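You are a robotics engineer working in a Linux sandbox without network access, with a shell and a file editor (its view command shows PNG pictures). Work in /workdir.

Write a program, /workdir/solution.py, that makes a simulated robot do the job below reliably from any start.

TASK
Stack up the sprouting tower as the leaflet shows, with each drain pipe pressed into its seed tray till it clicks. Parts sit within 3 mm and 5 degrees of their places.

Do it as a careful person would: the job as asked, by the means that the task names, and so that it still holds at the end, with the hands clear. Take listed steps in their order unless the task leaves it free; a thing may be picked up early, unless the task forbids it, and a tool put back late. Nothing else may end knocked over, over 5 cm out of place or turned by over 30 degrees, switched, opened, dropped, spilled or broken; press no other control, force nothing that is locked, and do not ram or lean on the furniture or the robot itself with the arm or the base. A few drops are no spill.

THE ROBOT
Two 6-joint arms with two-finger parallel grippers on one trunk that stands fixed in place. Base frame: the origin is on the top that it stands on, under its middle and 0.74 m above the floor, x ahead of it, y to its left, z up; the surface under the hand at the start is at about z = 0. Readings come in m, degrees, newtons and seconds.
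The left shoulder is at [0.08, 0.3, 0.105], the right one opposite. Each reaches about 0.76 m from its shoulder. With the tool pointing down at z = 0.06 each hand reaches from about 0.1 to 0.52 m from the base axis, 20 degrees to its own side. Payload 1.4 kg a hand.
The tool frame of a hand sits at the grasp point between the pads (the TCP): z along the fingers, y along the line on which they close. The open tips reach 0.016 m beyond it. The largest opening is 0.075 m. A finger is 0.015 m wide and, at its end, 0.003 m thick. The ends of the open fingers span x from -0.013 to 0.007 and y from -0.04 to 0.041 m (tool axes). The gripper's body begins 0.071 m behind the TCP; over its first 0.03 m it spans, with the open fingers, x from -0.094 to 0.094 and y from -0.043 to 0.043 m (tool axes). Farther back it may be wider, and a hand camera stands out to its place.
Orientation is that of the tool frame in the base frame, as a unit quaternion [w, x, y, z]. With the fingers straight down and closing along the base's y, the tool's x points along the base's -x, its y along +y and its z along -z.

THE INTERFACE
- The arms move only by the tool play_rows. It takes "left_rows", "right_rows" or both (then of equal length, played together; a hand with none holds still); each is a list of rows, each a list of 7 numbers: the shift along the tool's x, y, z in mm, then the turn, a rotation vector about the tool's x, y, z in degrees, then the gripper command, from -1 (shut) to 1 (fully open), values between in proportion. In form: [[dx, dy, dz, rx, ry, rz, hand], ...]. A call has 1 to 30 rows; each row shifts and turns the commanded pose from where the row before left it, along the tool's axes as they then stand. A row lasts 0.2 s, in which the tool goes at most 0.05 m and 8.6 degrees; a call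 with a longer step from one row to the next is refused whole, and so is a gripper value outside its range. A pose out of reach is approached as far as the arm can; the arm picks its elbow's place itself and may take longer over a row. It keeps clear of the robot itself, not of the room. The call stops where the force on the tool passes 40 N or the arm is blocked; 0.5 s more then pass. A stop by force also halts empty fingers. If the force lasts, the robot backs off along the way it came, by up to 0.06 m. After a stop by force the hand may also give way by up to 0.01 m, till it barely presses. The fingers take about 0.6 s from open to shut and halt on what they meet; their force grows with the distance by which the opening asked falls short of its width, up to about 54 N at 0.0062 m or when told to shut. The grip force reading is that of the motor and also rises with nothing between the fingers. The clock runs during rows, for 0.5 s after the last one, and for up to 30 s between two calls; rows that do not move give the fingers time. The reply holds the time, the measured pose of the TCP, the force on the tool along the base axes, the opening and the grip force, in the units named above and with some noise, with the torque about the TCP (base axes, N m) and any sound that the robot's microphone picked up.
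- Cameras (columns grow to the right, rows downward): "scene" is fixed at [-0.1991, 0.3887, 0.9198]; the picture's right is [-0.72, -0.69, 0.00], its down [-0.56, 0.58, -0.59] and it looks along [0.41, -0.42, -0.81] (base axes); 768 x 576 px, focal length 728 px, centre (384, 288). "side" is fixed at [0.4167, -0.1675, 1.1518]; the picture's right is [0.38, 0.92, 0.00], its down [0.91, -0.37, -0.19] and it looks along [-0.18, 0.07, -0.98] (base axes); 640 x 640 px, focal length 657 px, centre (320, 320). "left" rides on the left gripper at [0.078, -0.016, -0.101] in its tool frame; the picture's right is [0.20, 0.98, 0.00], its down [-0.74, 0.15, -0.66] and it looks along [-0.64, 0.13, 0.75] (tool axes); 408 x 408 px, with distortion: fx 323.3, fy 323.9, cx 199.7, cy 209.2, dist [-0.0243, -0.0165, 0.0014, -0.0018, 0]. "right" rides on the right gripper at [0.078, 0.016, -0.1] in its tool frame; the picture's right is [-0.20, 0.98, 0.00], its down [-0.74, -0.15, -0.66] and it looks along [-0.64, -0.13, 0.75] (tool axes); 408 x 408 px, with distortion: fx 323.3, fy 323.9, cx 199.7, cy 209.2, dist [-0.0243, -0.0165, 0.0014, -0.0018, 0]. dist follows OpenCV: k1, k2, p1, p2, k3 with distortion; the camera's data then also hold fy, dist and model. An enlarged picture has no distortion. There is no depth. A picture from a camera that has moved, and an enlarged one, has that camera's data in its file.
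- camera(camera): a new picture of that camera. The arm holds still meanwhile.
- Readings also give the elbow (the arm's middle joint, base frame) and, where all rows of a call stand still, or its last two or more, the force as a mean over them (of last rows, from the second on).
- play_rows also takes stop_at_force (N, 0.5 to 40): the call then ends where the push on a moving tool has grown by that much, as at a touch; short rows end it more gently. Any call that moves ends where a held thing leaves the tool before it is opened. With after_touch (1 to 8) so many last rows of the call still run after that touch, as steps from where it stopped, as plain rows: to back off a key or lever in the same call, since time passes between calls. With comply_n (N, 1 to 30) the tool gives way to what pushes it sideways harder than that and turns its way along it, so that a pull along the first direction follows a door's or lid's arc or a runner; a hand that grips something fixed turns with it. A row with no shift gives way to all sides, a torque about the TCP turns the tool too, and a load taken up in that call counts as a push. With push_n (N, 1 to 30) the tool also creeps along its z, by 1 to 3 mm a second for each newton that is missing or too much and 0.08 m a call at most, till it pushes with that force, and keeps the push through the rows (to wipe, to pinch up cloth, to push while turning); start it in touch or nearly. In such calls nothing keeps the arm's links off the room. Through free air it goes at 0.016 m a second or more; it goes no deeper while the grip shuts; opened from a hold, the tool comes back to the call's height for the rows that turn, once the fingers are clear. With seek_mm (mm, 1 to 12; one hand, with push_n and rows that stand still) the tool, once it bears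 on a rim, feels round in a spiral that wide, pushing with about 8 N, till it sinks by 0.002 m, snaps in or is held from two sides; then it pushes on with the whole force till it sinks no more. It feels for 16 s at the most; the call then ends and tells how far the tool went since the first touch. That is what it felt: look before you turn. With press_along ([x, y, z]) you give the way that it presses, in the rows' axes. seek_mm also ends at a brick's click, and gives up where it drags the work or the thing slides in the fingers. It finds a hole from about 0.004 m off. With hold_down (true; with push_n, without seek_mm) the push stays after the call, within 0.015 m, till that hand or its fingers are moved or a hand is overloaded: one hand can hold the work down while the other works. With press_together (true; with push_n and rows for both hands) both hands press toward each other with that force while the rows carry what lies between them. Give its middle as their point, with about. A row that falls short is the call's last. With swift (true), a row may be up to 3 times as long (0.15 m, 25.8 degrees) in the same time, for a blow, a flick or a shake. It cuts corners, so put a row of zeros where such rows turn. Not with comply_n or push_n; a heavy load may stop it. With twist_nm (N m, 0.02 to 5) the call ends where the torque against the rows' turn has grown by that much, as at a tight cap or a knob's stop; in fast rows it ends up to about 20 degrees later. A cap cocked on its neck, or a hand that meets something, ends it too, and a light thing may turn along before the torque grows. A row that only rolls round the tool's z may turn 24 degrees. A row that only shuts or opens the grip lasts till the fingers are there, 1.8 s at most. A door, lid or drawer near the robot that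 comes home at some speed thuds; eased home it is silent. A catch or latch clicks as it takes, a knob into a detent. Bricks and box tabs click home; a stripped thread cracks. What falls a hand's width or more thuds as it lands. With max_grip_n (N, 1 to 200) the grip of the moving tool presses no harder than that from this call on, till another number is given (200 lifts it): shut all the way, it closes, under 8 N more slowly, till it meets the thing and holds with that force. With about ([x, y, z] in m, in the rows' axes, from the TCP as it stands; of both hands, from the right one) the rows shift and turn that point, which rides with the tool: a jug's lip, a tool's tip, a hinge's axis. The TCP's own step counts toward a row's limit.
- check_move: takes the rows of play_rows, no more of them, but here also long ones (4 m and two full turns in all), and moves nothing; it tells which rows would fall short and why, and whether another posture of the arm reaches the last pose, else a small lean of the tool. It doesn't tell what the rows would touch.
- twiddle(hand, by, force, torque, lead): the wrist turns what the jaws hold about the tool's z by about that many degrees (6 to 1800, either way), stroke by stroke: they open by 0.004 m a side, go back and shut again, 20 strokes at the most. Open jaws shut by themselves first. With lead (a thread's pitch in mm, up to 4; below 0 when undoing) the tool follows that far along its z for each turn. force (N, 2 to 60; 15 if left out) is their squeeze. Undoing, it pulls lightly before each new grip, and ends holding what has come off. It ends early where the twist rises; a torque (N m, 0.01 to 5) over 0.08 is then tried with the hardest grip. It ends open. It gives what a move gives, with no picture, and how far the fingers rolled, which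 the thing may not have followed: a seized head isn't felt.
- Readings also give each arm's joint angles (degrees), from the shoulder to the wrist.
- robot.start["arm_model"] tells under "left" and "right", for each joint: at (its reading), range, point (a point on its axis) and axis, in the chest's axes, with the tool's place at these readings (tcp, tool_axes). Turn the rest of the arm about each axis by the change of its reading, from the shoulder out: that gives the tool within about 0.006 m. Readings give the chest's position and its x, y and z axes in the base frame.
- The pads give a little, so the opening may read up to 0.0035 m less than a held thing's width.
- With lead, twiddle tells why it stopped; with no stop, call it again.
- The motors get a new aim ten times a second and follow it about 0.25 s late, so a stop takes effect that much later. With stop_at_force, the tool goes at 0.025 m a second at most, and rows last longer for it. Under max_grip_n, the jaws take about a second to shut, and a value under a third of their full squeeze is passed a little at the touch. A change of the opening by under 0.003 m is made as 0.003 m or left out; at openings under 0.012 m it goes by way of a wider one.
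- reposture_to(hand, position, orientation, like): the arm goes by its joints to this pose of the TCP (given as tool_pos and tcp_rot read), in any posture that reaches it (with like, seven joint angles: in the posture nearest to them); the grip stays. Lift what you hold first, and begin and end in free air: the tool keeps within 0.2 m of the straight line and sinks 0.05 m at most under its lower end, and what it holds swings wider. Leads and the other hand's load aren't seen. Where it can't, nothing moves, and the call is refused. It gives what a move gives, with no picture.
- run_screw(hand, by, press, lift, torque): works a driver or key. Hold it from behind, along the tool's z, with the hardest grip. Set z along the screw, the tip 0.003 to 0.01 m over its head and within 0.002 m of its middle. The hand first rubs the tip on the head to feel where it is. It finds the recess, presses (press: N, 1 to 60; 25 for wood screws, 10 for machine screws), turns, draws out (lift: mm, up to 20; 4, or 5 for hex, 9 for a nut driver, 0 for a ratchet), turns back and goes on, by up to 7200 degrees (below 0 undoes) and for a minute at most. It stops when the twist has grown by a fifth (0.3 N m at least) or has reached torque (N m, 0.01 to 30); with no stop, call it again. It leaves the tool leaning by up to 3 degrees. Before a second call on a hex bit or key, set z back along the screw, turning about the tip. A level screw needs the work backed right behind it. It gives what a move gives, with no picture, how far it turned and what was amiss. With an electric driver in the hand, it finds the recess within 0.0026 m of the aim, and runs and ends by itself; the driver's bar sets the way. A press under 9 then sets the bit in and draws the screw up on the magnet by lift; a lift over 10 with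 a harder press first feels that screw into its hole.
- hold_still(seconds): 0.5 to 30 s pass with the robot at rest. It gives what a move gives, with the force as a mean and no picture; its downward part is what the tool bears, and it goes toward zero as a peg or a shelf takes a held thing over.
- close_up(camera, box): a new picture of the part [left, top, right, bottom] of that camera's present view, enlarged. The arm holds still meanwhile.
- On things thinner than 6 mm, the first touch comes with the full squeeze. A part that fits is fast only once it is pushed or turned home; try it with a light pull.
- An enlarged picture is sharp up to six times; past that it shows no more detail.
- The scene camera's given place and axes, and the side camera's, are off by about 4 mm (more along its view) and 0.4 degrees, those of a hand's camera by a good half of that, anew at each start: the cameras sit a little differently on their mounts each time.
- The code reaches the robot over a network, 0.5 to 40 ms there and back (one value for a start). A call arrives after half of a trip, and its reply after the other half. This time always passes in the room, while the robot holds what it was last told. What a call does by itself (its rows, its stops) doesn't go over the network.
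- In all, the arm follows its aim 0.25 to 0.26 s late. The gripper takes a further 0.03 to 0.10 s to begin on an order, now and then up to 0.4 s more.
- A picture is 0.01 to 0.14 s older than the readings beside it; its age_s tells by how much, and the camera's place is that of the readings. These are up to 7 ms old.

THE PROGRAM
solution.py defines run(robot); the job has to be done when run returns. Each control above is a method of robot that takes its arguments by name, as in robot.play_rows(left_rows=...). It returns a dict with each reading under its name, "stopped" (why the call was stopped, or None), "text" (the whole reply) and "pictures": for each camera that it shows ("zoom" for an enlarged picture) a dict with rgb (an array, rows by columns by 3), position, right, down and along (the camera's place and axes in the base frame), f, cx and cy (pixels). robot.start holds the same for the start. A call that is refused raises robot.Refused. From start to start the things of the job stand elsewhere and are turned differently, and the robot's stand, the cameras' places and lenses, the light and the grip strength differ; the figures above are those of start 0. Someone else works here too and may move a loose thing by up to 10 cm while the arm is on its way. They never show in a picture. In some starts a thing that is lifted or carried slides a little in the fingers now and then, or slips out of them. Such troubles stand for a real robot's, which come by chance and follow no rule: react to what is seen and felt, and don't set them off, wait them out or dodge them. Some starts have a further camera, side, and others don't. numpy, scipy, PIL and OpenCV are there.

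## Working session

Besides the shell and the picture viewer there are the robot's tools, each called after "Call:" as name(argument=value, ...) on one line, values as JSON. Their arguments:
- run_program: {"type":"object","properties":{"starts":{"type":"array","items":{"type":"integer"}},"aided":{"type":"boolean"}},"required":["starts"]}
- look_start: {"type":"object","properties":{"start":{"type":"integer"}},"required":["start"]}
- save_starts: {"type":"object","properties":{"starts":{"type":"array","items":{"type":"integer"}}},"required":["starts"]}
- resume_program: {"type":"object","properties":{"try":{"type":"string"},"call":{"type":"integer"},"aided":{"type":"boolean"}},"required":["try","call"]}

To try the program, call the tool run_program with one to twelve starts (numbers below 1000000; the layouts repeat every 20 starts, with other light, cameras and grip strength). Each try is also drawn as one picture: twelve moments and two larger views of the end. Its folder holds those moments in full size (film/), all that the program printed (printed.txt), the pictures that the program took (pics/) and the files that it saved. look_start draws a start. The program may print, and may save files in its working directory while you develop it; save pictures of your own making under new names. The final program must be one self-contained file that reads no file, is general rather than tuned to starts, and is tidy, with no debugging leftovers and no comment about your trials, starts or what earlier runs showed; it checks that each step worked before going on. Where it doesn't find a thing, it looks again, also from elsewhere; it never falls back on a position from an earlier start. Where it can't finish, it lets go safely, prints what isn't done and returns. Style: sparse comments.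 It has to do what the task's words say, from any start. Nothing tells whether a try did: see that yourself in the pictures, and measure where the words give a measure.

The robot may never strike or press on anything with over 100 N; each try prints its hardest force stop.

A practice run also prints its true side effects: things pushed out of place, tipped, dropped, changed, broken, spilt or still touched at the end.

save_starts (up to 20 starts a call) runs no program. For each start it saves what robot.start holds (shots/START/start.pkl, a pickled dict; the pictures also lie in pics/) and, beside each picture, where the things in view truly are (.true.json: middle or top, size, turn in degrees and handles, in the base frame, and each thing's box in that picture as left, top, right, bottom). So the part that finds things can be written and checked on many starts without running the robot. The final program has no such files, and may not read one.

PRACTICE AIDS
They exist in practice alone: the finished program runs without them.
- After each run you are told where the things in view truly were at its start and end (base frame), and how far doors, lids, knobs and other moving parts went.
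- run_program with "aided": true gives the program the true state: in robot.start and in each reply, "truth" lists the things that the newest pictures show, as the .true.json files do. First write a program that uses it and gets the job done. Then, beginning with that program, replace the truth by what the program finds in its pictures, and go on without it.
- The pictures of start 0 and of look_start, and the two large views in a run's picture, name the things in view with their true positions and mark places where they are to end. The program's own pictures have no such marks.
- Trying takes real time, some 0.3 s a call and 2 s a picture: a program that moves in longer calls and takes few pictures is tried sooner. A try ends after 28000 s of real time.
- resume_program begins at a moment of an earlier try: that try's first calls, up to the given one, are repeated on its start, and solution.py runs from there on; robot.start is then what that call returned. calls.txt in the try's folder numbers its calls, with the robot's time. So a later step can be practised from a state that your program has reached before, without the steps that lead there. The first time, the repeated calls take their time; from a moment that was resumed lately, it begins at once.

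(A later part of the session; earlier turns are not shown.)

Call:
run_program(starts=[200,201,203,204,205,206,207,208,209,211,213,222])

```text
start 200: the program ran to its end; ended at 1045 s after 975 calls; force stops 0; side effects: none; picture: runs/028_start200/film.png
truly, at the start (base frame, m): sprouter basin middle [0.261, -0.133, 0.023], turned -29.0 degrees; seed tray middle [0.245, 0.259, 0.031], turned 52.0 degrees; seed mesh middle [0.387, -0.303, 0.017], turned -90.0 degrees; siphon bell middle [0.191, 0.123, 0.022], turned -147.0 degrees; seed tray middle [0.452, 0.25, 0.029], turned 93.0 degrees; seed mesh middle [0.382, -0.492, 0.017], turned -115.0 degrees; siphon bell middle [0.214, 0.073, 0.022], turned -138.0 degrees; seed tray middle [0.387, 0.043, 0.032], turned -90.0 degrees; seed mesh middle [0.172, -0.484, 0.016], turned -130.0 degrees; siphon bell middle [0.434, 0.133, 0.022], turned 91.0 degrees; sprouter lid middle [0.243, -0.303, 0.024], turned -90.0 degrees; drain pipe middle [0.21, 0.029, 0.015], turned -40.0 degrees; drain pipe middle [0.356, 0.153, 0.015], turned -44.0 degrees; drain pipe middle [0.306, 0.014, 0.015], turned -38.0 degrees; sprouting tower mesh board middle [0.315, -0.375, 0.004], turned -90.0 degrees; sprouting tower tray board middle [0.315, 0.115, 0.009], turned -90.0 degrees
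truly, at the end (base frame, m): sprouter basin middle [0.261, -0.133, 0.023], turned -29.0 degrees; seed tray middle [0.262, -0.134, 0.062], turned 14.0 degrees; seed mesh middle [0.261, -0.133, 0.099], turned -50.0 degrees; siphon bell middle [0.261, -0.133, 0.104], turned -178.0 degrees; seed tray middle [0.261, -0.132, 0.142], turned 31.0 degrees; seed mesh middle [0.26, -0.132, 0.139], turned -46.0 degrees; siphon bell middle [0.262, -0.134, 0.064], turned -173.0 degrees; seed tray middle [0.261, -0.133, 0.102], turned -101.0 degrees; seed mesh middle [0.261, -0.134, 0.059], turned -21.0 degrees; siphon bell middle [0.261, -0.132, 0.144], turned 82.0 degrees; sprouter lid middle [0.262, -0.133, 0.174], turned -20.0 degrees; drain pipe middle [0.261, -0.133, 0.099], turned 168.0 degrees; drain pipe middle [0.261, -0.132, 0.139], turned 138.0 degrees; drain pipe middle [0.262, -0.134, 0.059], turned 176.0 degrees; address label middle [0.25, 0.54, 0.075], turned -90.0 degrees; sprouting tower mesh board middle [0.315, -0.375, 0.004], turned -90.0 degrees

start 201: the program ran to its end; ended at 1024 s after 991 calls; force stops 0; side effects: none; picture: runs/028_start201/film.png
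truly, at the start (base frame, m): sprouter basin middle [0.286, -0.124, 0.023], turned -90.0 degrees; seed tray middle [0.248, 0.21, 0.031], turned -18.0 degrees; seed mesh middle [0.411, -0.3, 0.017], turned -90.0 degrees; siphon bell middle [0.281, 0.089, 0.022], turned -176.0 degrees; seed tray middle [0.496, 0.255, 0.029], turned -10.0 degrees; seed mesh middle [0.39, -0.453, 0.017], turned -174.0 degrees; siphon bell middle [0.202, 0.085, 0.013], turned 79.0 degrees; seed tray middle [0.437, 0.043, 0.032], turned -90.0 degrees; seed mesh middle [0.224, -0.516, 0.016], turned 57.0 degrees; siphon bell middle [0.272, -0.009, 0.022], turned 148.0 degrees; sprouter lid middle [0.223, -0.294, 0.024], turned -54.0 degrees; drain pipe middle [0.35, 0.031, 0.015], turned 156.0 degrees; drain pipe middle [0.287, 0.052, 0.015], turned 149.0 degrees; drain pipe middle [0.32, -0.001, 0.022], turned -90.0 degrees; sprouting tower mesh board middle [0.339, -0.372, 0.004], turned -90.0 degrees; sprouting tower tray board middle [0.365, 0.115, 0.009], turned -90.0 degrees
truly, at the end (base frame, m): sprouter basin middle [0.286, -0.124, 0.023], turned -90.0 degrees; seed tray middle [0.286, -0.124, 0.062], turned -58.0 degrees; seed mesh middle [0.285, -0.124, 0.059], turned -50.0 degrees; siphon bell middle [0.287, -0.125, 0.104], turned 163.0 degrees; seed tray middle [0.287, -0.124, 0.142], turned -120.0 degrees; seed mesh middle [0.287, -0.124, 0.099], turned -104.0 degrees; siphon bell middle [0.288, -0.124, 0.144], turned -35.0 degrees; seed tray middle [0.287, -0.125, 0.102], turned -111.0 degrees; seed mesh middle [0.287, -0.123, 0.139], turned 157.0 degrees; siphon bell middle [0.286, -0.125, 0.064], turned 124.0 degrees; sprouter lid middle [0.286, -0.124, 0.174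], turned 16.0 degrees; drain pipe middle [0.287, -0.124, 0.139], turned 25.0 degrees; drain pipe middle [0.287, -0.125, 0.099], turned 137.0 degrees; drain pipe middle [0.286, -0.124, 0.059], turned -114.0 degrees; melon jam jar middle [0.097, 0.615, 0.022], turned -81.0 degrees; lemon curd jar middle [0.015, 0.535, 0.022], turned -90.0 degrees
Setback: the pipe can't be seen in the fingers

start 203: the program ran to its end; ended at 1064 s after 1071 calls; force stops 0; side effects: none; picture: runs/028_start203/film.png
truly, at the start (base frame, m): sprouter basin middle [0.282, -0.119, 0.023], turned -101.0 degrees; seed tray middle [0.314, 0.204, 0.032], turned -178.0 degrees; seed mesh middle [0.437, -0.303, 0.017], turned -90.0 degrees; siphon bell middle [0.26, 0.087, 0.022], turned -90.0 degrees; seed tray middle [0.477, 0.237, 0.03], turned -8.0 degrees; seed mesh middle [0.454, -0.462, 0.017], turned 86.0 degrees; siphon bell middle [0.26, 0.043, 0.022], turned -90.0 degrees; seed tray middle [0.437, 0.043, 0.032], turned -90.0 degrees; seed mesh middle [0.261, -0.457, 0.017], turned 107.0 degrees; siphon bell middle [0.26, -0.001, 0.022], turned -90.0 degrees; sprouter lid middle [0.222, -0.303, 0.023], turned -163.0 degrees; drain pipe middle [0.32, 0.087, 0.022], turned -90.0 degrees; drain pipe middle [0.411, 0.139, 0.015], turned 32.0 degrees; drain pipe middle [0.355, -0.064, 0.008], turned 90.0 degrees; sprouting tower mesh board middle [0.365, -0.375, 0.004], turned -90.0 degrees; sprouting tower tray board middle [0.365, 0.115, 0.009], turned -90.0 degrees
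truly, at the end (base frame, m): sprouter basin middle [0.282, -0.119, 0.023], turned -101.0 degrees; seed tray middle [0.281, -0.12, 0.062], turned 172.0 degrees; seed mesh middle [0.282, -0.12, 0.099], turned -50.0 degrees; siphon bell middle [0.283, -0.121, 0.144], turned -110.0 degrees; seed tray middle [0.283, -0.12, 0.142], turned -122.0 degrees; seed mesh middle [0.283, -0.12, 0.139], turned 149.0 degrees; siphon bell middle [0.282, -0.12, 0.104], turned -110.0 degrees; seed tray middle [0.282, -0.119, 0.102], turned -90.0 degrees; seed mesh middle [0.281, -0.12, 0.059], turned -172.0 degrees; siphon bell middle [0.281, -0.119, 0.064], turned -109.0 degrees; sprouter lid middle [0.284, -0.121, 0.174], turned -84.0 degrees; drain pipe middle [0.281, -0.12, 0.059], turned -140.0 degrees; drain pipe middle [0.282, -0.119, 0.099], turned 99.0 degrees; drain pipe middle [0.283, -0.12, 0.139], turned -8.0 degrees; sprouting tower mesh board middle [0.365, -0.375, 0.004], turned -90.0 degrees
Setback: the tray is not where it was
Setback: the fingers did not get round the pipe

start 204: the program ran to its end; ended at 1120 s after 1122 calls; force stops 0; side effects: none; picture: runs/028_start204/film.png
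truly, at the start (base frame, m): sprouter basin middle [0.318, -0.132, 0.023], turned -29.0 degrees; seed tray middle [0.306, 0.222, 0.032], turned -174.0 degrees; seed mesh middle [0.397, -0.296, 0.017], turned -88.0 degrees; siphon bell middle [0.26, 0.087, 0.022], turned -90.0 degrees; seed tray middle [0.49, 0.214, 0.03], turned -62.0 degrees; seed mesh middle [0.423, -0.475, 0.017], turned -58.0 degrees; siphon bell middle [0.26, 0.043, 0.022], turned -90.0 degrees; seed tray middle [0.437, 0.043, 0.032], turned -90.0 degrees; seed mesh middle [0.248, -0.514, 0.016], turned 83.0 degrees; siphon bell middle [0.26, -0.001, 0.022], turned -90.0 degrees; sprouter lid middle [0.236, -0.324, 0.024], turned -162.0 degrees; drain pipe middle [0.222, 0.051, 0.01], turned 151.0 degrees; drain pipe middle [0.335, 0.133, 0.015], turned 131.0 degrees; drain pipe middle [0.32, -0.001, 0.022], turned -90.0 degrees; sprouting tower mesh board middle [0.327, -0.37, 0.004], turned -88.0 degrees; sprouting tower tray board middle [0.365, 0.115, 0.009], turned -90.0 degrees
truly, at the end (base frame, m): sprouter basin middle [0.318, -0.132, 0.023], turned -29.0 degrees; seed tray middle [0.319, -0.132, 0.062], turned 144.0 degrees; seed mesh middle [0.319, -0.132, 0.059], turned -54.0 degrees; siphon bell middle [0.319, -0.133, 0.144], turned -131.0 degrees; seed tray middle [0.319, -0.132, 0.142], turned -112.0 degrees; seed mesh middle [0.32, -0.132, 0.139], turned -6.0 degrees; siphon bell middle [0.318, -0.132, 0.104], turned -120.0 degrees; seed tray middle [0.318, -0.132, 0.102], turned -108.0 degrees; seed mesh middle [0.319, -0.133, 0.099], turned 162.0 degrees; siphon bell middle [0.319, -0.133, 0.064], turned -119.0 degrees; sprouter lid middle [0.319, -0.132, 0.174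], turned -162.0 degrees; drain pipe middle [0.319, -0.132, 0.139], turned 149.0 degrees; drain pipe middle [0.318, -0.132, 0.099], turned 106.0 degrees; drain pipe middle [0.319, -0.132, 0.059], turned -168.0 degrees; sprouting tower mesh board middle [0.327, -0.37, 0.004], turned -88.0 degrees

start 205: the program ran to its end; ended at 1033 s after 1031 calls; force stops 0; side effects: none; picture: runs/028_start205/film.png
truly, at the start (base frame, m): sprouter basin middle [0.365, -0.12, 0.023], turned -42.0 degrees; seed tray middle [0.266, 0.244, 0.03], turned -78.0 degrees; seed mesh middle [0.407, -0.302, 0.017], turned -88.0 degrees; siphon bell middle [0.293, 0.105, 0.022], turned 75.0 degrees; seed tray middle [0.473, 0.193, 0.032], turned -96.0 degrees; seed mesh middle [0.461, -0.496, 0.017], turned 39.0 degrees; siphon bell middle [0.26, 0.043, 0.022], turned -90.0 degrees; seed tray middle [0.437, 0.043, 0.032], turned -90.0 degrees; seed mesh middle [0.266, -0.47, 0.017], turned 88.0 degrees; siphon bell middle [0.26, -0.001, 0.022], turned -90.0 degrees; sprouter lid middle [0.23, -0.315, 0.024], turned -12.0 degrees; drain pipe middle [0.337, 0.08, 0.015], turned -34.0 degrees; drain pipe middle [0.202, 0.153, 0.007], turned -117.0 degrees; drain pipe middle [0.348, 0.119, 0.015], turned -88.0 degrees; sprouting tower mesh board middle [0.338, -0.377, 0.004], turned -88.0 degrees; sprouting tower tray board middle [0.365, 0.115, 0.009], turned -90.0 degrees
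truly, at the end (base frame, m): sprouter basin middle [0.365, -0.12, 0.023], turned -42.0 degrees; seed tray middle [0.366, -0.121, 0.102], turned -117.0 degrees; seed mesh middle [0.365, -0.12, 0.059], turned -57.0 degrees; siphon bell middle [0.367, -0.121, 0.144], turned 55.0 degrees; seed tray middle [0.365, -0.121, 0.062], turned -124.0 degrees; seed mesh middle [0.367, -0.121, 0.139], turned 90.0 degrees; siphon bell middle [0.367, -0.121, 0.104], turned -120.0 degrees; seed tray middle [0.367, -0.121, 0.142], turned -109.0 degrees; seed mesh middle [0.366, -0.121, 0.099], turned 158.0 degrees; siphon bell middle [0.365, -0.121, 0.064], turned -120.0 degrees; sprouter lid middle [0.367, -0.12, 0.174], turned 57.0 degrees; drain pipe middle [0.367, -0.121, 0.139], turned 143.0 degrees; drain pipe middle [0.366, -0.121, 0.099], turned -163.0 degrees; drain pipe middle [0.365, -0.121, 0.059], turned 153.0 degrees; plum jam jar middle [0.179, 0.615, 0.022], turned -90.0 degrees; address label middle [0.3, 0.54, 0.075], turned -90.0 degrees

start 206: the program ran to its end; ended at 1019 s after 991 calls; force stops 0; side effects: none; picture: runs/028_start206/film.png
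truly, at the start (base frame, m): sprouter basin middle [0.295, -0.127, 0.023], turned -82.0 degrees; seed tray middle [0.299, 0.228, 0.032], turned -111.0 degrees; seed mesh middle [0.437, -0.303, 0.017], turned -90.0 degrees; siphon bell middle [0.239, 0.092, 0.022], turned -157.0 degrees; seed tray middle [0.496, 0.225, 0.029], turned 162.0 degrees; seed mesh middle [0.477, -0.459, 0.017], turned 145.0 degrees; siphon bell middle [0.26, 0.043, 0.022], turned -90.0 degrees; seed tray middle [0.437, 0.043, 0.032], turned -90.0 degrees; seed mesh middle [0.278, -0.513, 0.017], turned -47.0 degrees; siphon bell middle [0.26, -0.001, 0.022], turned -90.0 degrees; sprouter lid middle [0.283, -0.344, 0.024], turned -106.0 degrees; drain pipe middle [0.32, 0.087, 0.022], turned -90.0 degrees; drain pipe middle [0.32, 0.043, 0.022], turned -90.0 degrees; drain pipe middle [0.351, -0.009, 0.015], turned -32.0 degrees; sprouting tower mesh board middle [0.365, -0.375, 0.004], turned -90.0 degrees; sprouting tower tray board middle [0.365, 0.115, 0.009], turned -90.0 degrees
truly, at the end (base frame, m): sprouter basin middle [0.295, -0.127, 0.023], turned -82.0 degrees; seed tray middle [0.295, -0.127, 0.062], turned -143.0 degrees; seed mesh middle [0.295, -0.127, 0.059], turned -50.0 degrees; siphon bell middle [0.295, -0.126, 0.144], turned 173.0 degrees; seed tray middle [0.295, -0.126, 0.142], turned 41.0 degrees; seed mesh middle [0.295, -0.126, 0.139], turned -161.0 degrees; siphon bell middle [0.295, -0.127, 0.104], turned -109.0 degrees; seed tray middle [0.294, -0.126, 0.102], turned -120.0 degrees; seed mesh middle [0.294, -0.126, 0.099], turned 32.0 degrees; siphon bell middle [0.295, -0.127, 0.064], turned -110.0 degrees; sprouter lid middle [0.295, -0.127,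 0.174], turned -56.0 degrees; drain pipe middle [0.294, -0.126, 0.099], turned -140.0 degrees; drain pipe middle [0.295, -0.127, 0.059], turned -129.0 degrees; drain pipe middle [0.295, -0.126, 0.139], turned -144.0 degrees; lemon curd jar middle [0.015, 0.535, 0.022], turned -90.0 degrees; pepper relish jar middle [0.097, 0.535, 0.022], turned -99.0 degrees
Setback: the bell is not where it was
Setback: the pipe has gone from its place

start 207: the program ran to its end; ended at 1109 s after 1083 calls; force stops 0; side effects: none; picture: runs/028_start207/film.png
truly, at the start (base frame, m): sprouter basin middle [0.339, -0.11, 0.023], turned -88.0 degrees; seed tray middle [0.27, 0.186, 0.032], turned -107.0 degrees; seed mesh middle [0.423, -0.293, 0.017], turned -87.0 degrees; siphon bell middle [0.26, 0.087, 0.022], turned -90.0 degrees; seed tray middle [0.476, 0.223, 0.03], turned -64.0 degrees; seed mesh middle [0.428, -0.467, 0.017], turned -91.0 degrees; siphon bell middle [0.26, 0.043, 0.022], turned -90.0 degrees; seed tray middle [0.437, 0.043, 0.032], turned -90.0 degrees; seed mesh middle [0.238, -0.491, 0.017], turned -104.0 degrees; siphon bell middle [0.196, 0.065, 0.013], turned 82.0 degrees; sprouter lid middle [0.28, -0.3, 0.024], turned -87.0 degrees; drain pipe middle [0.32, 0.087, 0.022], turned -90.0 degrees; drain pipe middle [0.337, 0.032, 0.015], turned -62.0 degrees; drain pipe middle [0.32, -0.001, 0.022], turned -90.0 degrees; sprouting tower mesh board middle [0.355, -0.368, 0.004], turned -87.0 degrees; sprouting tower tray board middle [0.365, 0.115, 0.009], turned -90.0 degrees
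truly, at the end (base frame, m): sprouter basin middle [0.339, -0.11, 0.023], turned -88.0 degrees; seed tray middle [0.338, -0.111, 0.062], turned -148.0 degrees; seed mesh middle [0.339, -0.109, 0.099], turned -57.0 degrees; siphon bell middle [0.338, -0.109, 0.104], turned -120.0 degrees; seed tray middle [0.338, -0.11, 0.142], turned -173.0 degrees; seed mesh middle [0.338, -0.11, 0.139], turned -41.0 degrees; siphon bell middle [0.338, -0.111, 0.064], turned -120.0 degrees; seed tray middle [0.339, -0.11, 0.102], turned -122.0 degrees; seed mesh middle [0.337, -0.111, 0.059], turned -34.0 degrees; siphon bell middle [0.338, -0.11, 0.144], turned -113.0 degrees; sprouter lid middle [0.338, -0.11, 0.174], turned -47.0 degrees; drain pipe middle [0.338, -0.11, 0.139], turned -109.0 degrees; drain pipe middle [0.339, -0.11, 0.099], turned 49.0 degrees; drain pipe middle [0.338, -0.111, 0.059], turned -132.0 degrees; sprouting tower mesh board middle [0.355, -0.369, 0.004], turned -87.0 degrees
Setback: the fingers did not get round the pipe

start 208: the program ran to its end; ended at 1239 s after 1284 calls; force stops 0; side effects: none; picture: runs/028_start208/film.png
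truly, at the start (base frame, m): sprouter basin middle [0.344, -0.181, 0.023], turned -120.0 degrees; seed tray middle [0.263, 0.17, 0.031], turned -56.0 degrees; seed mesh middle [0.405, -0.387, 0.017], turned 64.0 degrees; siphon bell middle [0.392, 0.108, 0.022], turned 85.0 degrees; seed tray middle [0.508, 0.136, 0.031], turned -93.0 degrees; seed mesh middle [0.446, -0.547, 0.017], turned 143.0 degrees; siphon bell middle [0.26, -0.007, 0.022], turned -90.0 degrees; seed tray middle [0.437, -0.007, 0.032], turned -90.0 degrees; seed mesh middle [0.221, -0.56, 0.016], turned 18.0 degrees; siphon bell middle [0.233, -0.051, 0.022], turned -120.0 degrees; sprouter lid middle [0.238, -0.386, 0.024], turned -40.0 degrees; drain pipe middle [0.296, -0.032, 0.015], turned -172.0 degrees; drain pipe middle [0.209, -0.036, 0.007], turned -21.0 degrees; drain pipe middle [0.338, -0.033, 0.015], turned 179.0 degrees; sprouting tower mesh board middle [0.356, -0.436, 0.004], turned -90.0 degrees; label feeder middle [0.326, 0.49, 0.038], turned -90.0 degrees
truly, at the end (base frame, m): sprouter basin middle [0.344, -0.181, 0.023], turned -120.0 degrees; seed tray middle [0.343, -0.181, 0.062], turned -128.0 degrees; seed mesh middle [0.343, -0.181, 0.059], turned 92.0 degrees; siphon bell middle [0.342, -0.182, 0.144], turned 55.0 degrees; seed tray middle [0.343, -0.182, 0.142], turned 130.0 degrees; seed mesh middle [0.343, -0.182, 0.139], turned -167.0 degrees; siphon bell middle [0.343, -0.182, 0.104], turned -120.0 degrees; seed tray middle [0.342, -0.181, 0.102], turned -111.0 degrees; seed mesh middle [0.343, -0.182, 0.099], turned 108.0 degrees; siphon bell middle [0.343, -0.181, 0.064], turned -150.0 degrees; sprouter lid middle [0.343, -0.181, 0.174], turned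 20.0 degrees; drain pipe middle [0.342, -0.181, 0.099], turned 21.0 degrees; drain pipe middle [0.343, -0.182, 0.139], turned -163.0 degrees; drain pipe middle [0.343, -0.181, 0.059], turned 7.0 degrees; address label middle [0.3, 0.49, 0.075], turned -90.0 degrees; berry jam jar middle [0.179, 0.485, 0.022], turned -81.0 degrees
Setback: the tray lies otherwise than thought
Setback: the tray is not where it was

start 209: the program ran to its end; ended at 929 s after 910 calls; force stops 0; side effects: none; picture: runs/028_start209/film.png
truly, at the start (base frame, m): sprouter basin middle [0.328, -0.061, 0.023], turned -80.0 degrees; seed tray middle [0.224, 0.268, 0.029], turned -122.0 degrees; seed mesh middle [0.427, -0.239, 0.017], turned -89.0 degrees; siphon bell middle [0.26, 0.137, 0.022], turned -90.0 degrees; seed tray middle [0.444, 0.276, 0.032], turned -106.0 degrees; seed mesh middle [0.41, -0.433, 0.017], turned 7.0 degrees; siphon bell middle [0.233, 0.092, 0.022], turned -68.0 degrees; seed tray middle [0.437, 0.093, 0.032], turned -90.0 degrees; seed mesh middle [0.229, -0.43, 0.017], turned -122.0 degrees; siphon bell middle [0.267, 0.043, 0.022], turned 158.0 degrees; sprouter lid middle [0.283, -0.241, 0.024], turned -89.0 degrees; drain pipe middle [0.352, 0.11, 0.015], turned -111.0 degrees; drain pipe middle [0.32, 0.093, 0.022], turned -90.0 degrees; drain pipe middle [0.32, 0.049, 0.022], turned -90.0 degrees; sprouting tower mesh board middle [0.356, -0.312, 0.004], turned -89.0 degrees; sprouting tower tray board middle [0.365, 0.165, 0.009], turned -90.0 degrees
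truly, at the end (base frame, m): sprouter basin middle [0.328, -0.061, 0.023], turned -80.0 degrees; seed tray middle [0.329, -0.061, 0.062], turned -163.0 degrees; seed mesh middle [0.327, -0.06, 0.099], turned -59.0 degrees; siphon bell middle [0.327, -0.061, 0.144], turned -108.0 degrees; seed tray middle [0.327, -0.061, 0.142], turned 155.0 degrees; seed mesh middle [0.328, -0.061, 0.139], turned 63.0 degrees; siphon bell middle [0.327, -0.06, 0.104], turned -88.0 degrees; seed tray middle [0.328, -0.061, 0.102], turned -91.0 degrees; seed mesh middle [0.33, -0.061, 0.059], turned -41.0 degrees; siphon bell middle [0.329, -0.061, 0.064], turned 135.0 degrees; sprouter lid middle [0.328, -0.061, 0.174], turned -60.0 degrees; drain pipe middle [0.327, -0.061, 0.139], turned -80.0 degrees; drain pipe middle [0.328, -0.061, 0.099], turned -111.0 degrees; drain pipe middle [0.329, -0.061, 0.059], turned -109.0 degrees; sprouting tower mesh board middle [0.356, -0.312, 0.004], turned -89.0 degrees

start 211: the program ran to its end; ended at 1206 s after 1169 calls; force stops 0; side effects: none; picture: runs/028_start211/film.png
truly, at the start (base frame, m): sprouter basin middle [0.318, -0.169, 0.023], turned 111.0 degrees; seed tray middle [0.247, 0.199, 0.032], turned 9.0 degrees; seed mesh middle [0.384, -0.346, 0.017], turned -92.0 degrees; siphon bell middle [0.23, 0.055, 0.022], turned -81.0 degrees; seed tray middle [0.387, 0.137, 0.032], turned -90.0 degrees; seed mesh middle [0.385, -0.539, 0.017], turned -51.0 degrees; siphon bell middle [0.269, 0.103, 0.022], turned -64.0 degrees; seed tray middle [0.387, -0.007, 0.032], turned -90.0 degrees; seed mesh middle [0.236, -0.485, 0.017], turned -92.0 degrees; siphon bell middle [0.22, -0.027, 0.022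], turned -96.0 degrees; sprouter lid middle [0.24, -0.341, 0.024], turned -92.0 degrees; drain pipe middle [0.294, 0.059, 0.016], turned 129.0 degrees; drain pipe middle [0.17, -0.029, 0.007], turned 152.0 degrees; drain pipe middle [0.288, -0.059, 0.016], turned -142.0 degrees; sprouting tower mesh board middle [0.31, -0.415, 0.004], turned -92.0 degrees; sprouting tower leaflet middle [0.573, -0.178, 0.133], turned -90.0 degrees
truly, at the end (base frame, m): sprouter basin middle [0.318, -0.169, 0.023], turned 111.0 degrees; seed tray middle [0.318, -0.169, 0.102], turned -32.0 degrees; seed mesh middle [0.319, -0.169, 0.099], turned -39.0 degrees; siphon bell middle [0.318, -0.168, 0.104], turned -110.0 degrees; seed tray middle [0.318, -0.169, 0.062], turned -120.0 degrees; seed mesh middle [0.318, -0.17, 0.139], turned 19.0 degrees; siphon bell middle [0.318, -0.17, 0.144], turned -94.0 degrees; seed tray middle [0.318, -0.17, 0.142], turned -109.0 degrees; seed mesh middle [0.318, -0.169, 0.059], turned -11.0 degrees; siphon bell middle [0.318, -0.168, 0.064], turned -127.0 degrees; sprouter lid middle [0.318, -0.17, 0.174], turned -22.0 degrees; drain pipe middle [0.318, -0.169, 0.099], turned 20.0 degrees; drain pipe middle [0.318, -0.17, 0.139], turned -57.0 degrees; drain pipe middle [0.318, -0.169, 0.059], turned 45.0 degrees; melon jam jar middle [0.047, 0.565, 0.022], turned -81.0 degrees; plum jam jar middle [0.129, 0.565, 0.022], turned -90.0 degrees
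Setback: the mesh is not where it was

start 213: the program ran to its end; ended at 981 s after 1016 calls; force stops 0; side effects: none; picture: runs/028_start213/film.png
truly, at the start (base frame, m): sprouter basin middle [0.349, -0.117, 0.023], turned -99.0 degrees; seed tray middle [0.305, 0.21, 0.032], turned 128.0 degrees; seed mesh middle [0.437, -0.303, 0.017], turned -90.0 degrees; siphon bell middle [0.258, 0.079, 0.022], turned -90.0 degrees; seed tray middle [0.473, 0.21, 0.031], turned 164.0 degrees; seed mesh middle [0.446, -0.499, 0.017], turned -22.0 degrees; siphon bell middle [0.249, 0.039, 0.022], turned -179.0 degrees; seed tray middle [0.436, 0.036, 0.032], turned -90.0 degrees; seed mesh middle [0.266, -0.503, 0.017], turned -135.0 degrees; siphon bell middle [0.259, -0.009, 0.022], turned -90.0 degrees; sprouter lid middle [0.259, -0.294, 0.024], turned 44.0 degrees; drain pipe middle [0.318, 0.079, 0.022], turned -90.0 degrees; drain pipe middle [0.354, 0.044, 0.015], turned -65.0 degrees; drain pipe middle [0.319, -0.009, 0.022], turned -90.0 degrees; sprouting tower mesh board middle [0.365, -0.375, 0.004], turned -90.0 degrees; sprouting tower tray board middle [0.363, 0.108, 0.009], turned -90.0 degrees
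truly, at the end (base frame, m): sprouter basin middle [0.349, -0.117, 0.023], turned -99.0 degrees; seed tray middle [0.348, -0.118, 0.062], turned 88.0 degrees; seed mesh middle [0.347, -0.118, 0.099], turned -60.0 degrees; siphon bell middle [0.347, -0.117, 0.144], turned -120.0 degrees; seed tray middle [0.347, -0.116, 0.142], turned 53.0 degrees; seed mesh middle [0.347, -0.116, 0.139], turned 27.0 degrees; siphon bell middle [0.347, -0.117, 0.104], turned 151.0 degrees; seed tray middle [0.347, -0.117, 0.102], turned -79.0 degrees; seed mesh middle [0.348, -0.118, 0.059], turned -65.0 degrees; siphon bell middle [0.348, -0.118, 0.064], turned -119.0 degrees; sprouter lid middle [0.348, -0.117, 0.174], turned 94.0 degrees; drain pipe middle [0.348, -0.118, 0.059], turned -132.0 degrees; drain pipe middle [0.347, -0.116, 0.139], turned 59.0 degrees; drain pipe middle [0.347, -0.117, 0.099], turned -119.0 degrees; sprouting tower mesh board middle [0.365, -0.375, 0.004], turned -90.0 degrees

start 222: the program ran to its end; ended at 1284 s after 1201 calls; force stops 0; side effects: none; picture: runs/028_start222/film.png
truly, at the start (base frame, m): sprouter basin middle [0.267, -0.064, 0.023], turned -176.0 degrees; seed tray middle [0.263, 0.244, 0.032], turned 30.0 degrees; seed mesh middle [0.376, -0.213, 0.017], turned -13.0 degrees; siphon bell middle [0.21, 0.137, 0.022], turned -90.0 degrees; seed tray middle [0.447, 0.256, 0.031], turned 71.0 degrees; seed mesh middle [0.376, -0.434, 0.017], turned -139.0 degrees; siphon bell middle [0.21, 0.093, 0.022], turned -90.0 degrees; seed tray middle [0.387, 0.093, 0.032], turned -90.0 degrees; seed mesh middle [0.181, -0.39, 0.017], turned 104.0 degrees; siphon bell middle [0.21, 0.049, 0.022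], turned -90.0 degrees; sprouter lid middle [0.234, -0.246, 0.024], turned -91.0 degrees; drain pipe middle [0.27, 0.137, 0.022], turned -90.0 degrees; drain pipe middle [0.276, 0.072, 0.015], turned 136.0 degrees; drain pipe middle [0.256, 0.015, 0.007], turned -94.0 degrees; sprouting tower mesh board middle [0.306, -0.319, 0.004], turned -91.0 degrees; sprouting tower tray board middle [0.315, 0.165, 0.009], turned -90.0 degrees
truly, at the end (base frame, m): sprouter basin middle [0.267, -0.064, 0.023], turned -176.0 degrees; seed tray middle [0.266, -0.064, 0.062], turned 11.0 degrees; seed mesh middle [0.265, -0.065, 0.059], turned 26.0 degrees; siphon bell middle [0.265, -0.065, 0.144], turned -119.0 degrees; seed tray middle [0.266, -0.065, 0.142], turned 30.0 degrees; seed mesh middle [0.267, -0.064, 0.099], turned -67.0 degrees; siphon bell middle [0.267, -0.064, 0.104], turned -110.0 degrees; seed tray middle [0.267, -0.064, 0.102], turned -111.0 degrees; seed mesh middle [0.266, -0.065, 0.139], turned -137.0 degrees; siphon bell middle [0.266, -0.065, 0.064], turned -100.0 degrees; sprouter lid middle [0.266, -0.064, 0.174], turned -31.0 degrees; drain pipe middle [0.267, -0.064, 0.099], turned -111.0 degrees; drain pipe middle [0.266, -0.065, 0.139], turned -96.0 degrees; drain pipe middle [0.266, -0.064, 0.059], turned -13.0 degrees; sprouting tower mesh board middle [0.306, -0.319, 0.004], turned -91.0 degrees
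Setback: the tray has gone from its place
Setback: the pipe lies otherwise than thought
Setback: the pipe lies otherwise than thought
Setback: the pipe can't be seen in the fingers
```

```bash
cd /workdir; ls runs/028_start203; cat runs/028_start203/printed.txt | head -20; ls start0 start0/pics
```

```text
calls.txt
film
film.png
pics
printed.txt
solution.py
Setback: the tray is not where it was
Setback: the fingers did not get round the pipe
start0:
pics

start0/pics:
000_left.json
000_left.png
000_right.json
000_right.png
000_scene.json
000_scene.png
000_side.json
000_side.png
```

View /workdir/runs/028_start203/film.png

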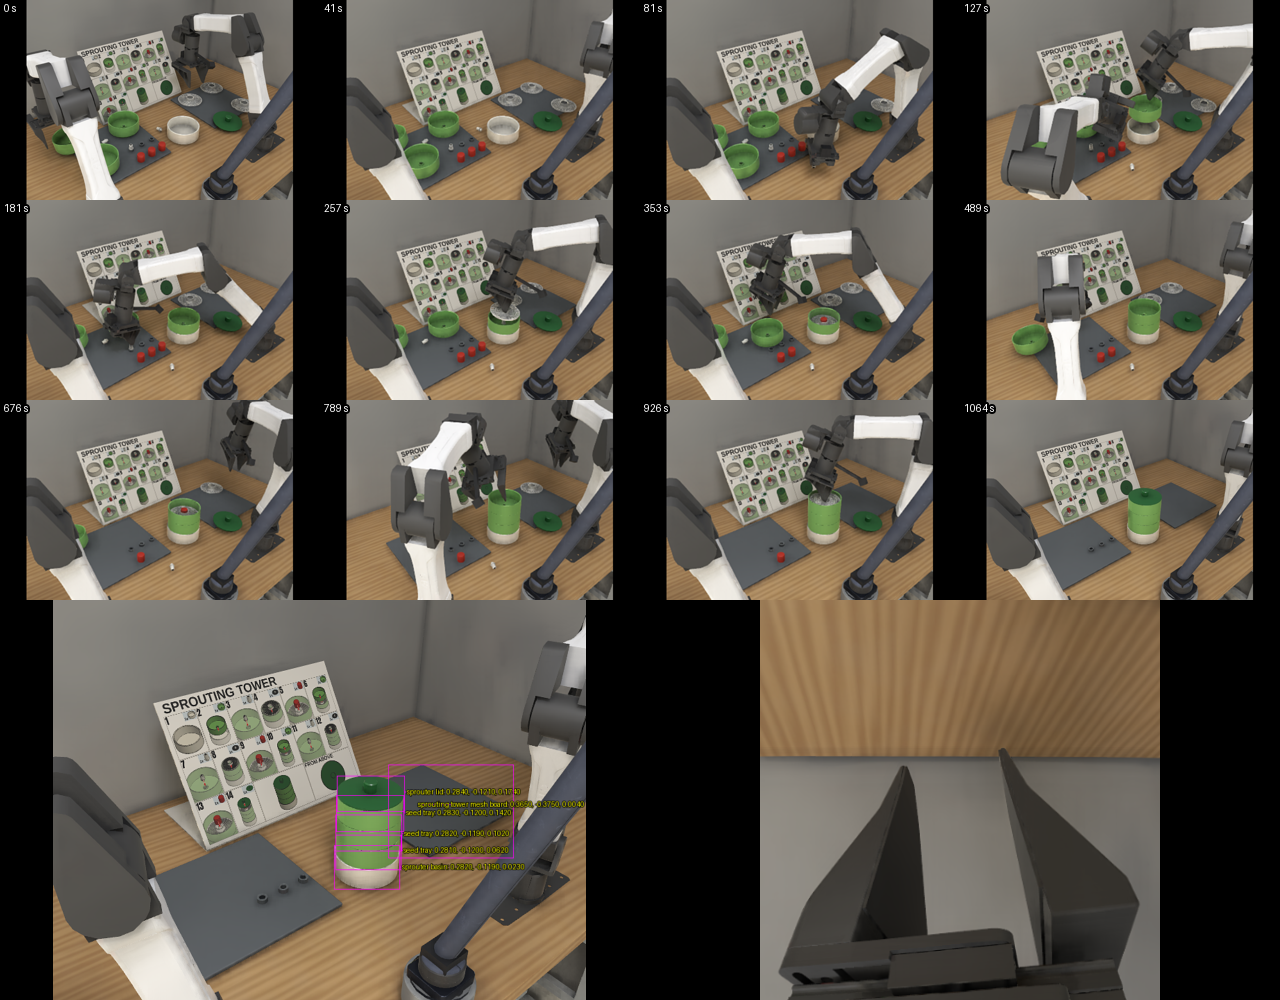

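```bash
cd /workdir; cat dev/hook.py; grep -n "TRUE\|stack\|inspect" runs/027_start150/events.txt | cut -c1-260 | head -70
```

```text
# ======== development hooks
import pickle, time, os, io, sys, traceback
np.set_printoptions(precision=3,suppress=True,linewidth=170)
LOG=[]; EVENTS=open('events.txt','w') if __name__!='__main__' else sys.stdout
_print=print
def ev(*a):
    _print(f"[{REC.n} {REC.t:.0f}s]",*a,file=EVENTS,flush=True)
def print(*a):
    ev(*a)
    if sys.exc_info()[0] not in (None,Setback): ev(traceback.format_exc())
    if not str(a[0]).startswith(' '): _print(f"[{REC.n}]",*a)
KNOWN=[]
def watch_truth(truth):
    out=[]
    for t in truth:
        c=np.array(t.get('centre',[9,9,9]));same=[k for k in KNOWN if k[0]==t['name']]
        k=min(same,key=lambda k:np.linalg.norm(k[1]-c),default=None)
        if k is not None and np.linalg.norm(k[1]-c)<1e-5 and k[2]==t.get('tilt'): continue
        if k is not None and np.linalg.norm(k[1]-c)<0.004: KNOWN[:]=[x for x in KNOWN if x is not k]
        KNOWN.append((t['name'],c,t.get('tilt')))
        b=[k[1] for k in KNOWN if 'basin' in k[0]]
        if b and np.linalg.norm((c-b[-1])[:2])<0.012 and 'basin' not in t['name']: out.append(f"{t['name'].split()[-1]}({(c-b[-1])[0]*1e3:.0f},{(c-b[-1])[1]*1e3:.0f},{c[2]*1e3:.0f}/{t['tilt']})")
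        elif REC.n>3 and c[2]<0.045: out.append(f"{t['name'].split()[-1]}@{c}/{t.get('tilt')}")
    if out: ev('    TRUE',*out)
class Rec:
    def __init__(s,robot): s._r=robot; s.start=robot.start; s.Refused=robot.Refused; s.n=0; s.t=0
    def __getattr__(s,name):
        f=getattr(s._r,name)
        def call(**k):
            s.n+=1
            r=f(**k); s.t=r.get('time_s',s.t)
            if s.n==1: ev('keys',list(r))
            if r.get('truth'): watch_truth(r['truth'])
            if name!='close_up':
                LOG.append(dict(n=s.n,call=name,args=k,r={a:b for a,b in r.items() if a!='pictures'}))
                for l in r['text'].split('\n'):
                    if 'sound' in l.lower() or 'hear' in l.lower(): ev('SOUND',l)
                if r.get('stopped'): ev('STOP',r['stopped'])
            return r
        return call
def overlay(view,b,others,plain):
    im=np.ascontiguousarray(view.rgb[:,:,::-1]).astype(np.uint8)
    e=Edges(b,[view],others,3,300,plain)
    if e.n:
        like=(e.strength*np.exp(-0.5*(e.at/0.8)**2)).max(1)
        for u,l in zip(e.uv,like): cv2.circle(im,(int(u[0]*16-8),int(u[1]*16-8)),14,(255,0,255) if l<0.3 else (255,255,0),-1,cv2.LINE_AA,4)
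    cv2.putText(im,f"{view.n} {b.shape.name} {b.score:.2f} n{b.seen}",(4,14),0,0.5,(0,255,255),1)
    return im
_fit=fit; _vinit=View.__init__; PENDING={}
def vinit(s,*a,**k): _vinit(s,*a,**k); s.n=REC.n
View.__init__=vinit
def flush():
    for (n,name),(v,b,o,p) in PENDING.items(): cv2.imwrite(f'fit/{n:04d}_{name}.jpg',overlay(v,b,o,p))
    PENDING.clear()
VIEWS={};FITS=[]
def fit(guess,views,shift,tilt,others=(),plain=False,count=260):
    b=_fit(guess,views,shift,tilt,others,plain,count)
    if PENDING and all(k[0]<views[0].n for k in PENDING): flush()
    if callable(others): others=others(b)
    f=sys._getframe(1);chain=[]
    while f and len(chain)<9: chain.append(f.f_code.co_name);f=f.f_back
    caller=[c for c in chain if c not in ('track','<genexpr>','<listcomp>','within','refind','likeliest')][0]
    if caller not in ('forget_moved','register'):
        many=caller=='identify' or 'refind' in chain or '<genexpr>' in chain
        for v in views:
            key=(v.n,b.shape.name)
            if key not in PENDING or not many or b.support>PENDING[key][1].support: PENDING[key]=(v,b,list(others),plain)
        if caller!='identify' and 'refind' not in chain:
            for v in views: VIEWS[v.n]=(v.T,v.hiders)
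            FITS.append(dict(n=[v.n for v in views],caller=caller,guess=guess,shift=shift,tilt=tilt,others=list(others),plain=plain,out=b))
            ev(f"     fit {caller} {b.shape.name} {b.score:.2f} n{b.seen} d{b.doubt*1e3:.2f} moved {np.round((b.middle-guess.middle)*1e3,1)} {angle(b.axis,guess.axis):.1f}")
    return b
_refind=refind
def refind(body,view,others=(),bulk=None):
    b=_refind(body,view,others,bulk);VIEWS[view.n]=(view.T,view.hiders)
    FITS.append(dict(n=[view.n],caller='refind',guess=body,others=list(others(b) if callable(others) else others),bulk=bulk and bulk.name,out=b))
    ev(f"     fit refind {b.shape.name} {b.score:.2f} n{b.seen} moved {np.round((b.middle-body.middle)*1e3,1)} {angle(b.axis,body.axis):.1f}")
    return b
_fit_stack=fit_stack
def fit_stack(bodies,views,others):
    B,sup=_fit_stack(bodies,views,others)
    for v in views: VIEWS[v.n]=(v.T,v.hiders)
    for b in B:
        b=Body(b.shape,b.T);b.score=sup/200
        FITS.append(dict(n=[v.n for v in views],caller='stack',guess=bodies[0],others=others(B[0])+[x for x in B if x.T is not b.T],out=b))
    return B,sup
def brief(x):
    if isinstance(x,Body): return f"{x.shape.name}@{np.round(x.middle,3)}/{angle(x.axis,UP):.0f},{bearing(x.axis):.0f}"
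    if isinstance(x,Shape): return x.name
    if isinstance(x,Arm): return x.side
    if isinstance(x,Camera): return x.name
    if isinstance(x,Hold): return f"hold{HOLDS[x.body.shape].index(x)}"
    if isinstance(x,(list,tuple)): return '('+' '.join(brief(v) for v in x[:16])+')'
    if isinstance(x,np.ndarray): return str(np.round(x[:3,3],3) if x.shape==(4,4) else np.round(x,3))
    return str(x)[:20]
def traced(cls,name,args=2):
    f=getattr(cls,name)
    def g(s,*a,**k):
        t=time.process_time(); ev('>',name,*[brief(x) for x in a[:args]]); r=f(s,*a,**k)
        if r is not None or time.process_time()-t>3: ev('<',name,brief(r),f'cpu {time.process_time()-t:.1f}')
        return r
    setattr(cls,name,g)
for _n in ('calibrate','survey','choose','sight','close_in','meeting','hand_over','place','back_off','travel','post','set_down','fetch','resting_place','examine','search_tower','vantage'):
    if hasattr(Job,_n): traced(Job,_n)
SHAPES={s.name:s for s in (BASIN,TRAY,PIPE,MESH,BELL,LID,SOCKET,HUB,*STACKS)}
class P(pickle.Pickler):
    def persistent_id(s,o):
        if isinstance(o,Rec): return ('robot',)
        if isinstance(o,Shape): return ('shape',o.name)
        if isinstance(o,Hold): return ('hold',o.body.shape.name,HOLDS[o.body.shape].index(o))
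        if isinstance(o,type) and o.__name__ in ('Job','Room','Arm','Camera','Body','Convex','Link'): return ('class',o.__name__)
class U(pickle.Unpickler):
    def persistent_load(s,p):
        return REC if p[0]=='robot' else SHAPES[p[1]] if p[0]=='shape' else globals()[p[1]] if p[0]=='class' else HOLDS[SHAPES[p[1]]][p[2]]
def checkpoint(name):
    f=getattr(Job,name)
    def g(job,*a):
        if name=='add': ev('MAP',brief(job.room.loose),'TOWER',brief(job.room.tower[:1]),len(job.room.tower),'offsets',job.left.offset,job.right.offset)
        for c in job.cameras+[x.camera for x in job.arms]: c.lens['rgb']=np.zeros(c.lens['rgb'].shape[:2]+(0,),np.uint8)
        P(open(f'state/{REC.n}.pkl','wb')).dump(job); ev('CHECKPOINT',name,REC.n); return f(job,*a)
    setattr(Job,name,g)
for _n in ('add','hand_over','place'): checkpoint(_n)
_run=run; _Job=Job
def run(robot):
    global REC,Job
    REC=Rec(robot); os.makedirs('fit',exist_ok=True); os.makedirs('state',exist_ok=True)
    if robot.start.get('time_s',0)>0:
        src,n=open('/workdir/resume.txt').read().split(); REC.n=int(n)
        job=U(open(f'/workdir/runs/{src}/state/{n}.pkl','rb')).load(); job.rests=getattr(job,'rests',None) or {a:[q] for a,q in job.rest.items()}; job.prepare=lambda:None; del STEPS[:len(job.room.tower)-1]
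        class Job(_Job):
            def __new__(c,robot): return job
        _Job.prepare=lambda s:True; del job.prepare
    try: _run(REC)
    finally:
        flush(); P(open('fits.pkl','wb')).dump((VIEWS,FITS)); pickle.dump(LOG,open('log.pkl','wb')); _print('cpu',round(time.process_time()))
4:[6 9s]     TRUE jar@[0.179 0.535 0.022]/0
5:[8 11s]     TRUE jar@[0.097 0.535 0.022]/0
18:[45 57s]     TRUE jar@[0.179 0.615 0.022]/0
27:[58 69s]     TRUE tray@[0.231 0.251 0.029]/5
33:[61 78s]     TRUE tray(-11,4,112/2)
35:[63 84s]     TRUE tray(-11,3,111/2) feeder@[0.326 0.54  0.038]/0
39:[68 90s]     TRUE tray(-11,2,111/2)
44:[68 90s]    stack 72 [ 0.  0. -0.]
45:[69 93s]     TRUE tray(-5,-1,79/2)
53:[72 95s]     TRUE tray(-3,-4,71/1)
61:[75 96s]     TRUE tray(-2,-3,71/1)
62:[76 97s]     TRUE tray(-2,-1,72/1)
63:[77 97s]     TRUE tray(0,0,75/2)
64:[78 98s]     TRUE tray(-1,0,76/2)
65:[79 99s]     TRUE tray(-2,-2,76/2)
66:[80 100s]     TRUE tray(-2,-2,73/2)
67:[81 100s]     TRUE tray(-1,-2,73/2)
68:[82 101s]     TRUE tray(0,-1,75/2)
69:[83 102s]     TRUE tray(-1,-1,76/2)
71:[85 102s]     TRUE tray(-1,-1,75/2)
78:[86 103s]     TRUE tray(-1,-2,75/2)
79:[87 103s]     TRUE tray(-1,-1,74/2)
80:[88 104s]     TRUE tray(0,-1,73/2)
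81:[89 105s]     TRUE tray(0,-1,72/2)
82:[90 106s]     TRUE tray(-1,-1,69/1)
83:[91 106s]     TRUE tray(-1,-1,67/1)
84:[92 107s]     TRUE tray(-1,-1,66/1)
85:[93 108s]     TRUE tray(-1,-1,64/1)
86:[94 108s]     TRUE tray(0,-1,65/1)
89:[96 110s]     TRUE tray(0,0,62/0)
90:[98 112s]      fit inspect basin 0.79 n162 d0.21 moved [ 0.3  0.1 -0.2] 0.0
91:[98 112s]      fit inspect tray 0.73 n295 d0.47 moved [-0.4  0.4  0.5] 0.1
92:[98 112s]    inspect tray 0.73 0.5 0.5 0.1
116:[120 141s]     TRUE pipe@[0.218 0.156 0.012]/178
153:[157 196s]     TRUE pipe(2,6,122/2)
158:[160 199s]     TRUE pipe(-3,6,79/4)
163:[163 201s]     TRUE pipe(1,2,68/2)
168:[166 202s]     TRUE pipe(0,1,68/2)
169:[167 202s]     TRUE pipe(-1,-1,68/2)
170:[168 203s]     TRUE pipe(0,-1,70/2)
171:[169 204s]     TRUE pipe(-1,0,70/2)
176:[174 206s]     TRUE pipe(0,0,68/2)
177:[175 207s]     TRUE pipe(0,0,67/2)
178:[176 208s]     TRUE pipe(1,0,67/2)
179:[178 209s]     TRUE pipe(0,-1,67/1)
180:[179 210s]     TRUE pipe(-1,-1,66/1)
181:[180 211s]     TRUE pipe(0,0,66/1)
182:[181 211s]     TRUE pipe(0,0,65/1)
183:[183 213s]     TRUE pipe(0,0,62/1)
184:[185 214s]     TRUE pipe(0,-1,60/0)
192:[192 220s]     TRUE pipe(0,-1,59/0)
194:[193 221s]     TRUE tray(0,-1,62/0)
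197:[198 227s]      fit inspect tray 0.77 n272 d0.22 moved [-1.   2.3 -0.4] 0.1
198:[198 227s]      fit inspect tray 0.77 n272 d0.21 moved [-0.  0. -0.] 0.0
199:[199 227s]      fit inspect pipe 0.72 n427 d0.47 moved [ 0.2  0.  -0.1] 0.1
200:[199 227s]    inspect pipe 0.72 0.2 -0.1 0.1
221:[216 252s]     TRUE mesh(-1,2,124/2)
226:[218 255s]     TRUE mesh(-3,0,111/6)
231:[220 256s]     TRUE mesh(-1,-2,104/6)
236:[222 257s]     TRUE mesh(0,-1,103/6)
237:[223 258s]     TRUE mesh(0,-1,99/5)
238:[225 260s]     TRUE mesh(0,-1,100/5)
239:[228 262s]     TRUE mesh(-1,-1,98/5)
240:[229 262s]     TRUE mesh(-1,-1,97/5)
241:[230 263s]     TRUE mesh(0,-1,93/4)
242:[233 266s]     TRUE mesh(-1,-1,93/4)
243:[234 266s]     TRUE mesh(-1,-1,92/4)
244:[235 267s]     TRUE mesh(0,-1,90/3)
249:[237 268s]     TRUE mesh(-1,-1,88/3)
250:[238 268s]     TRUE mesh(-1,-1,87/3)
```

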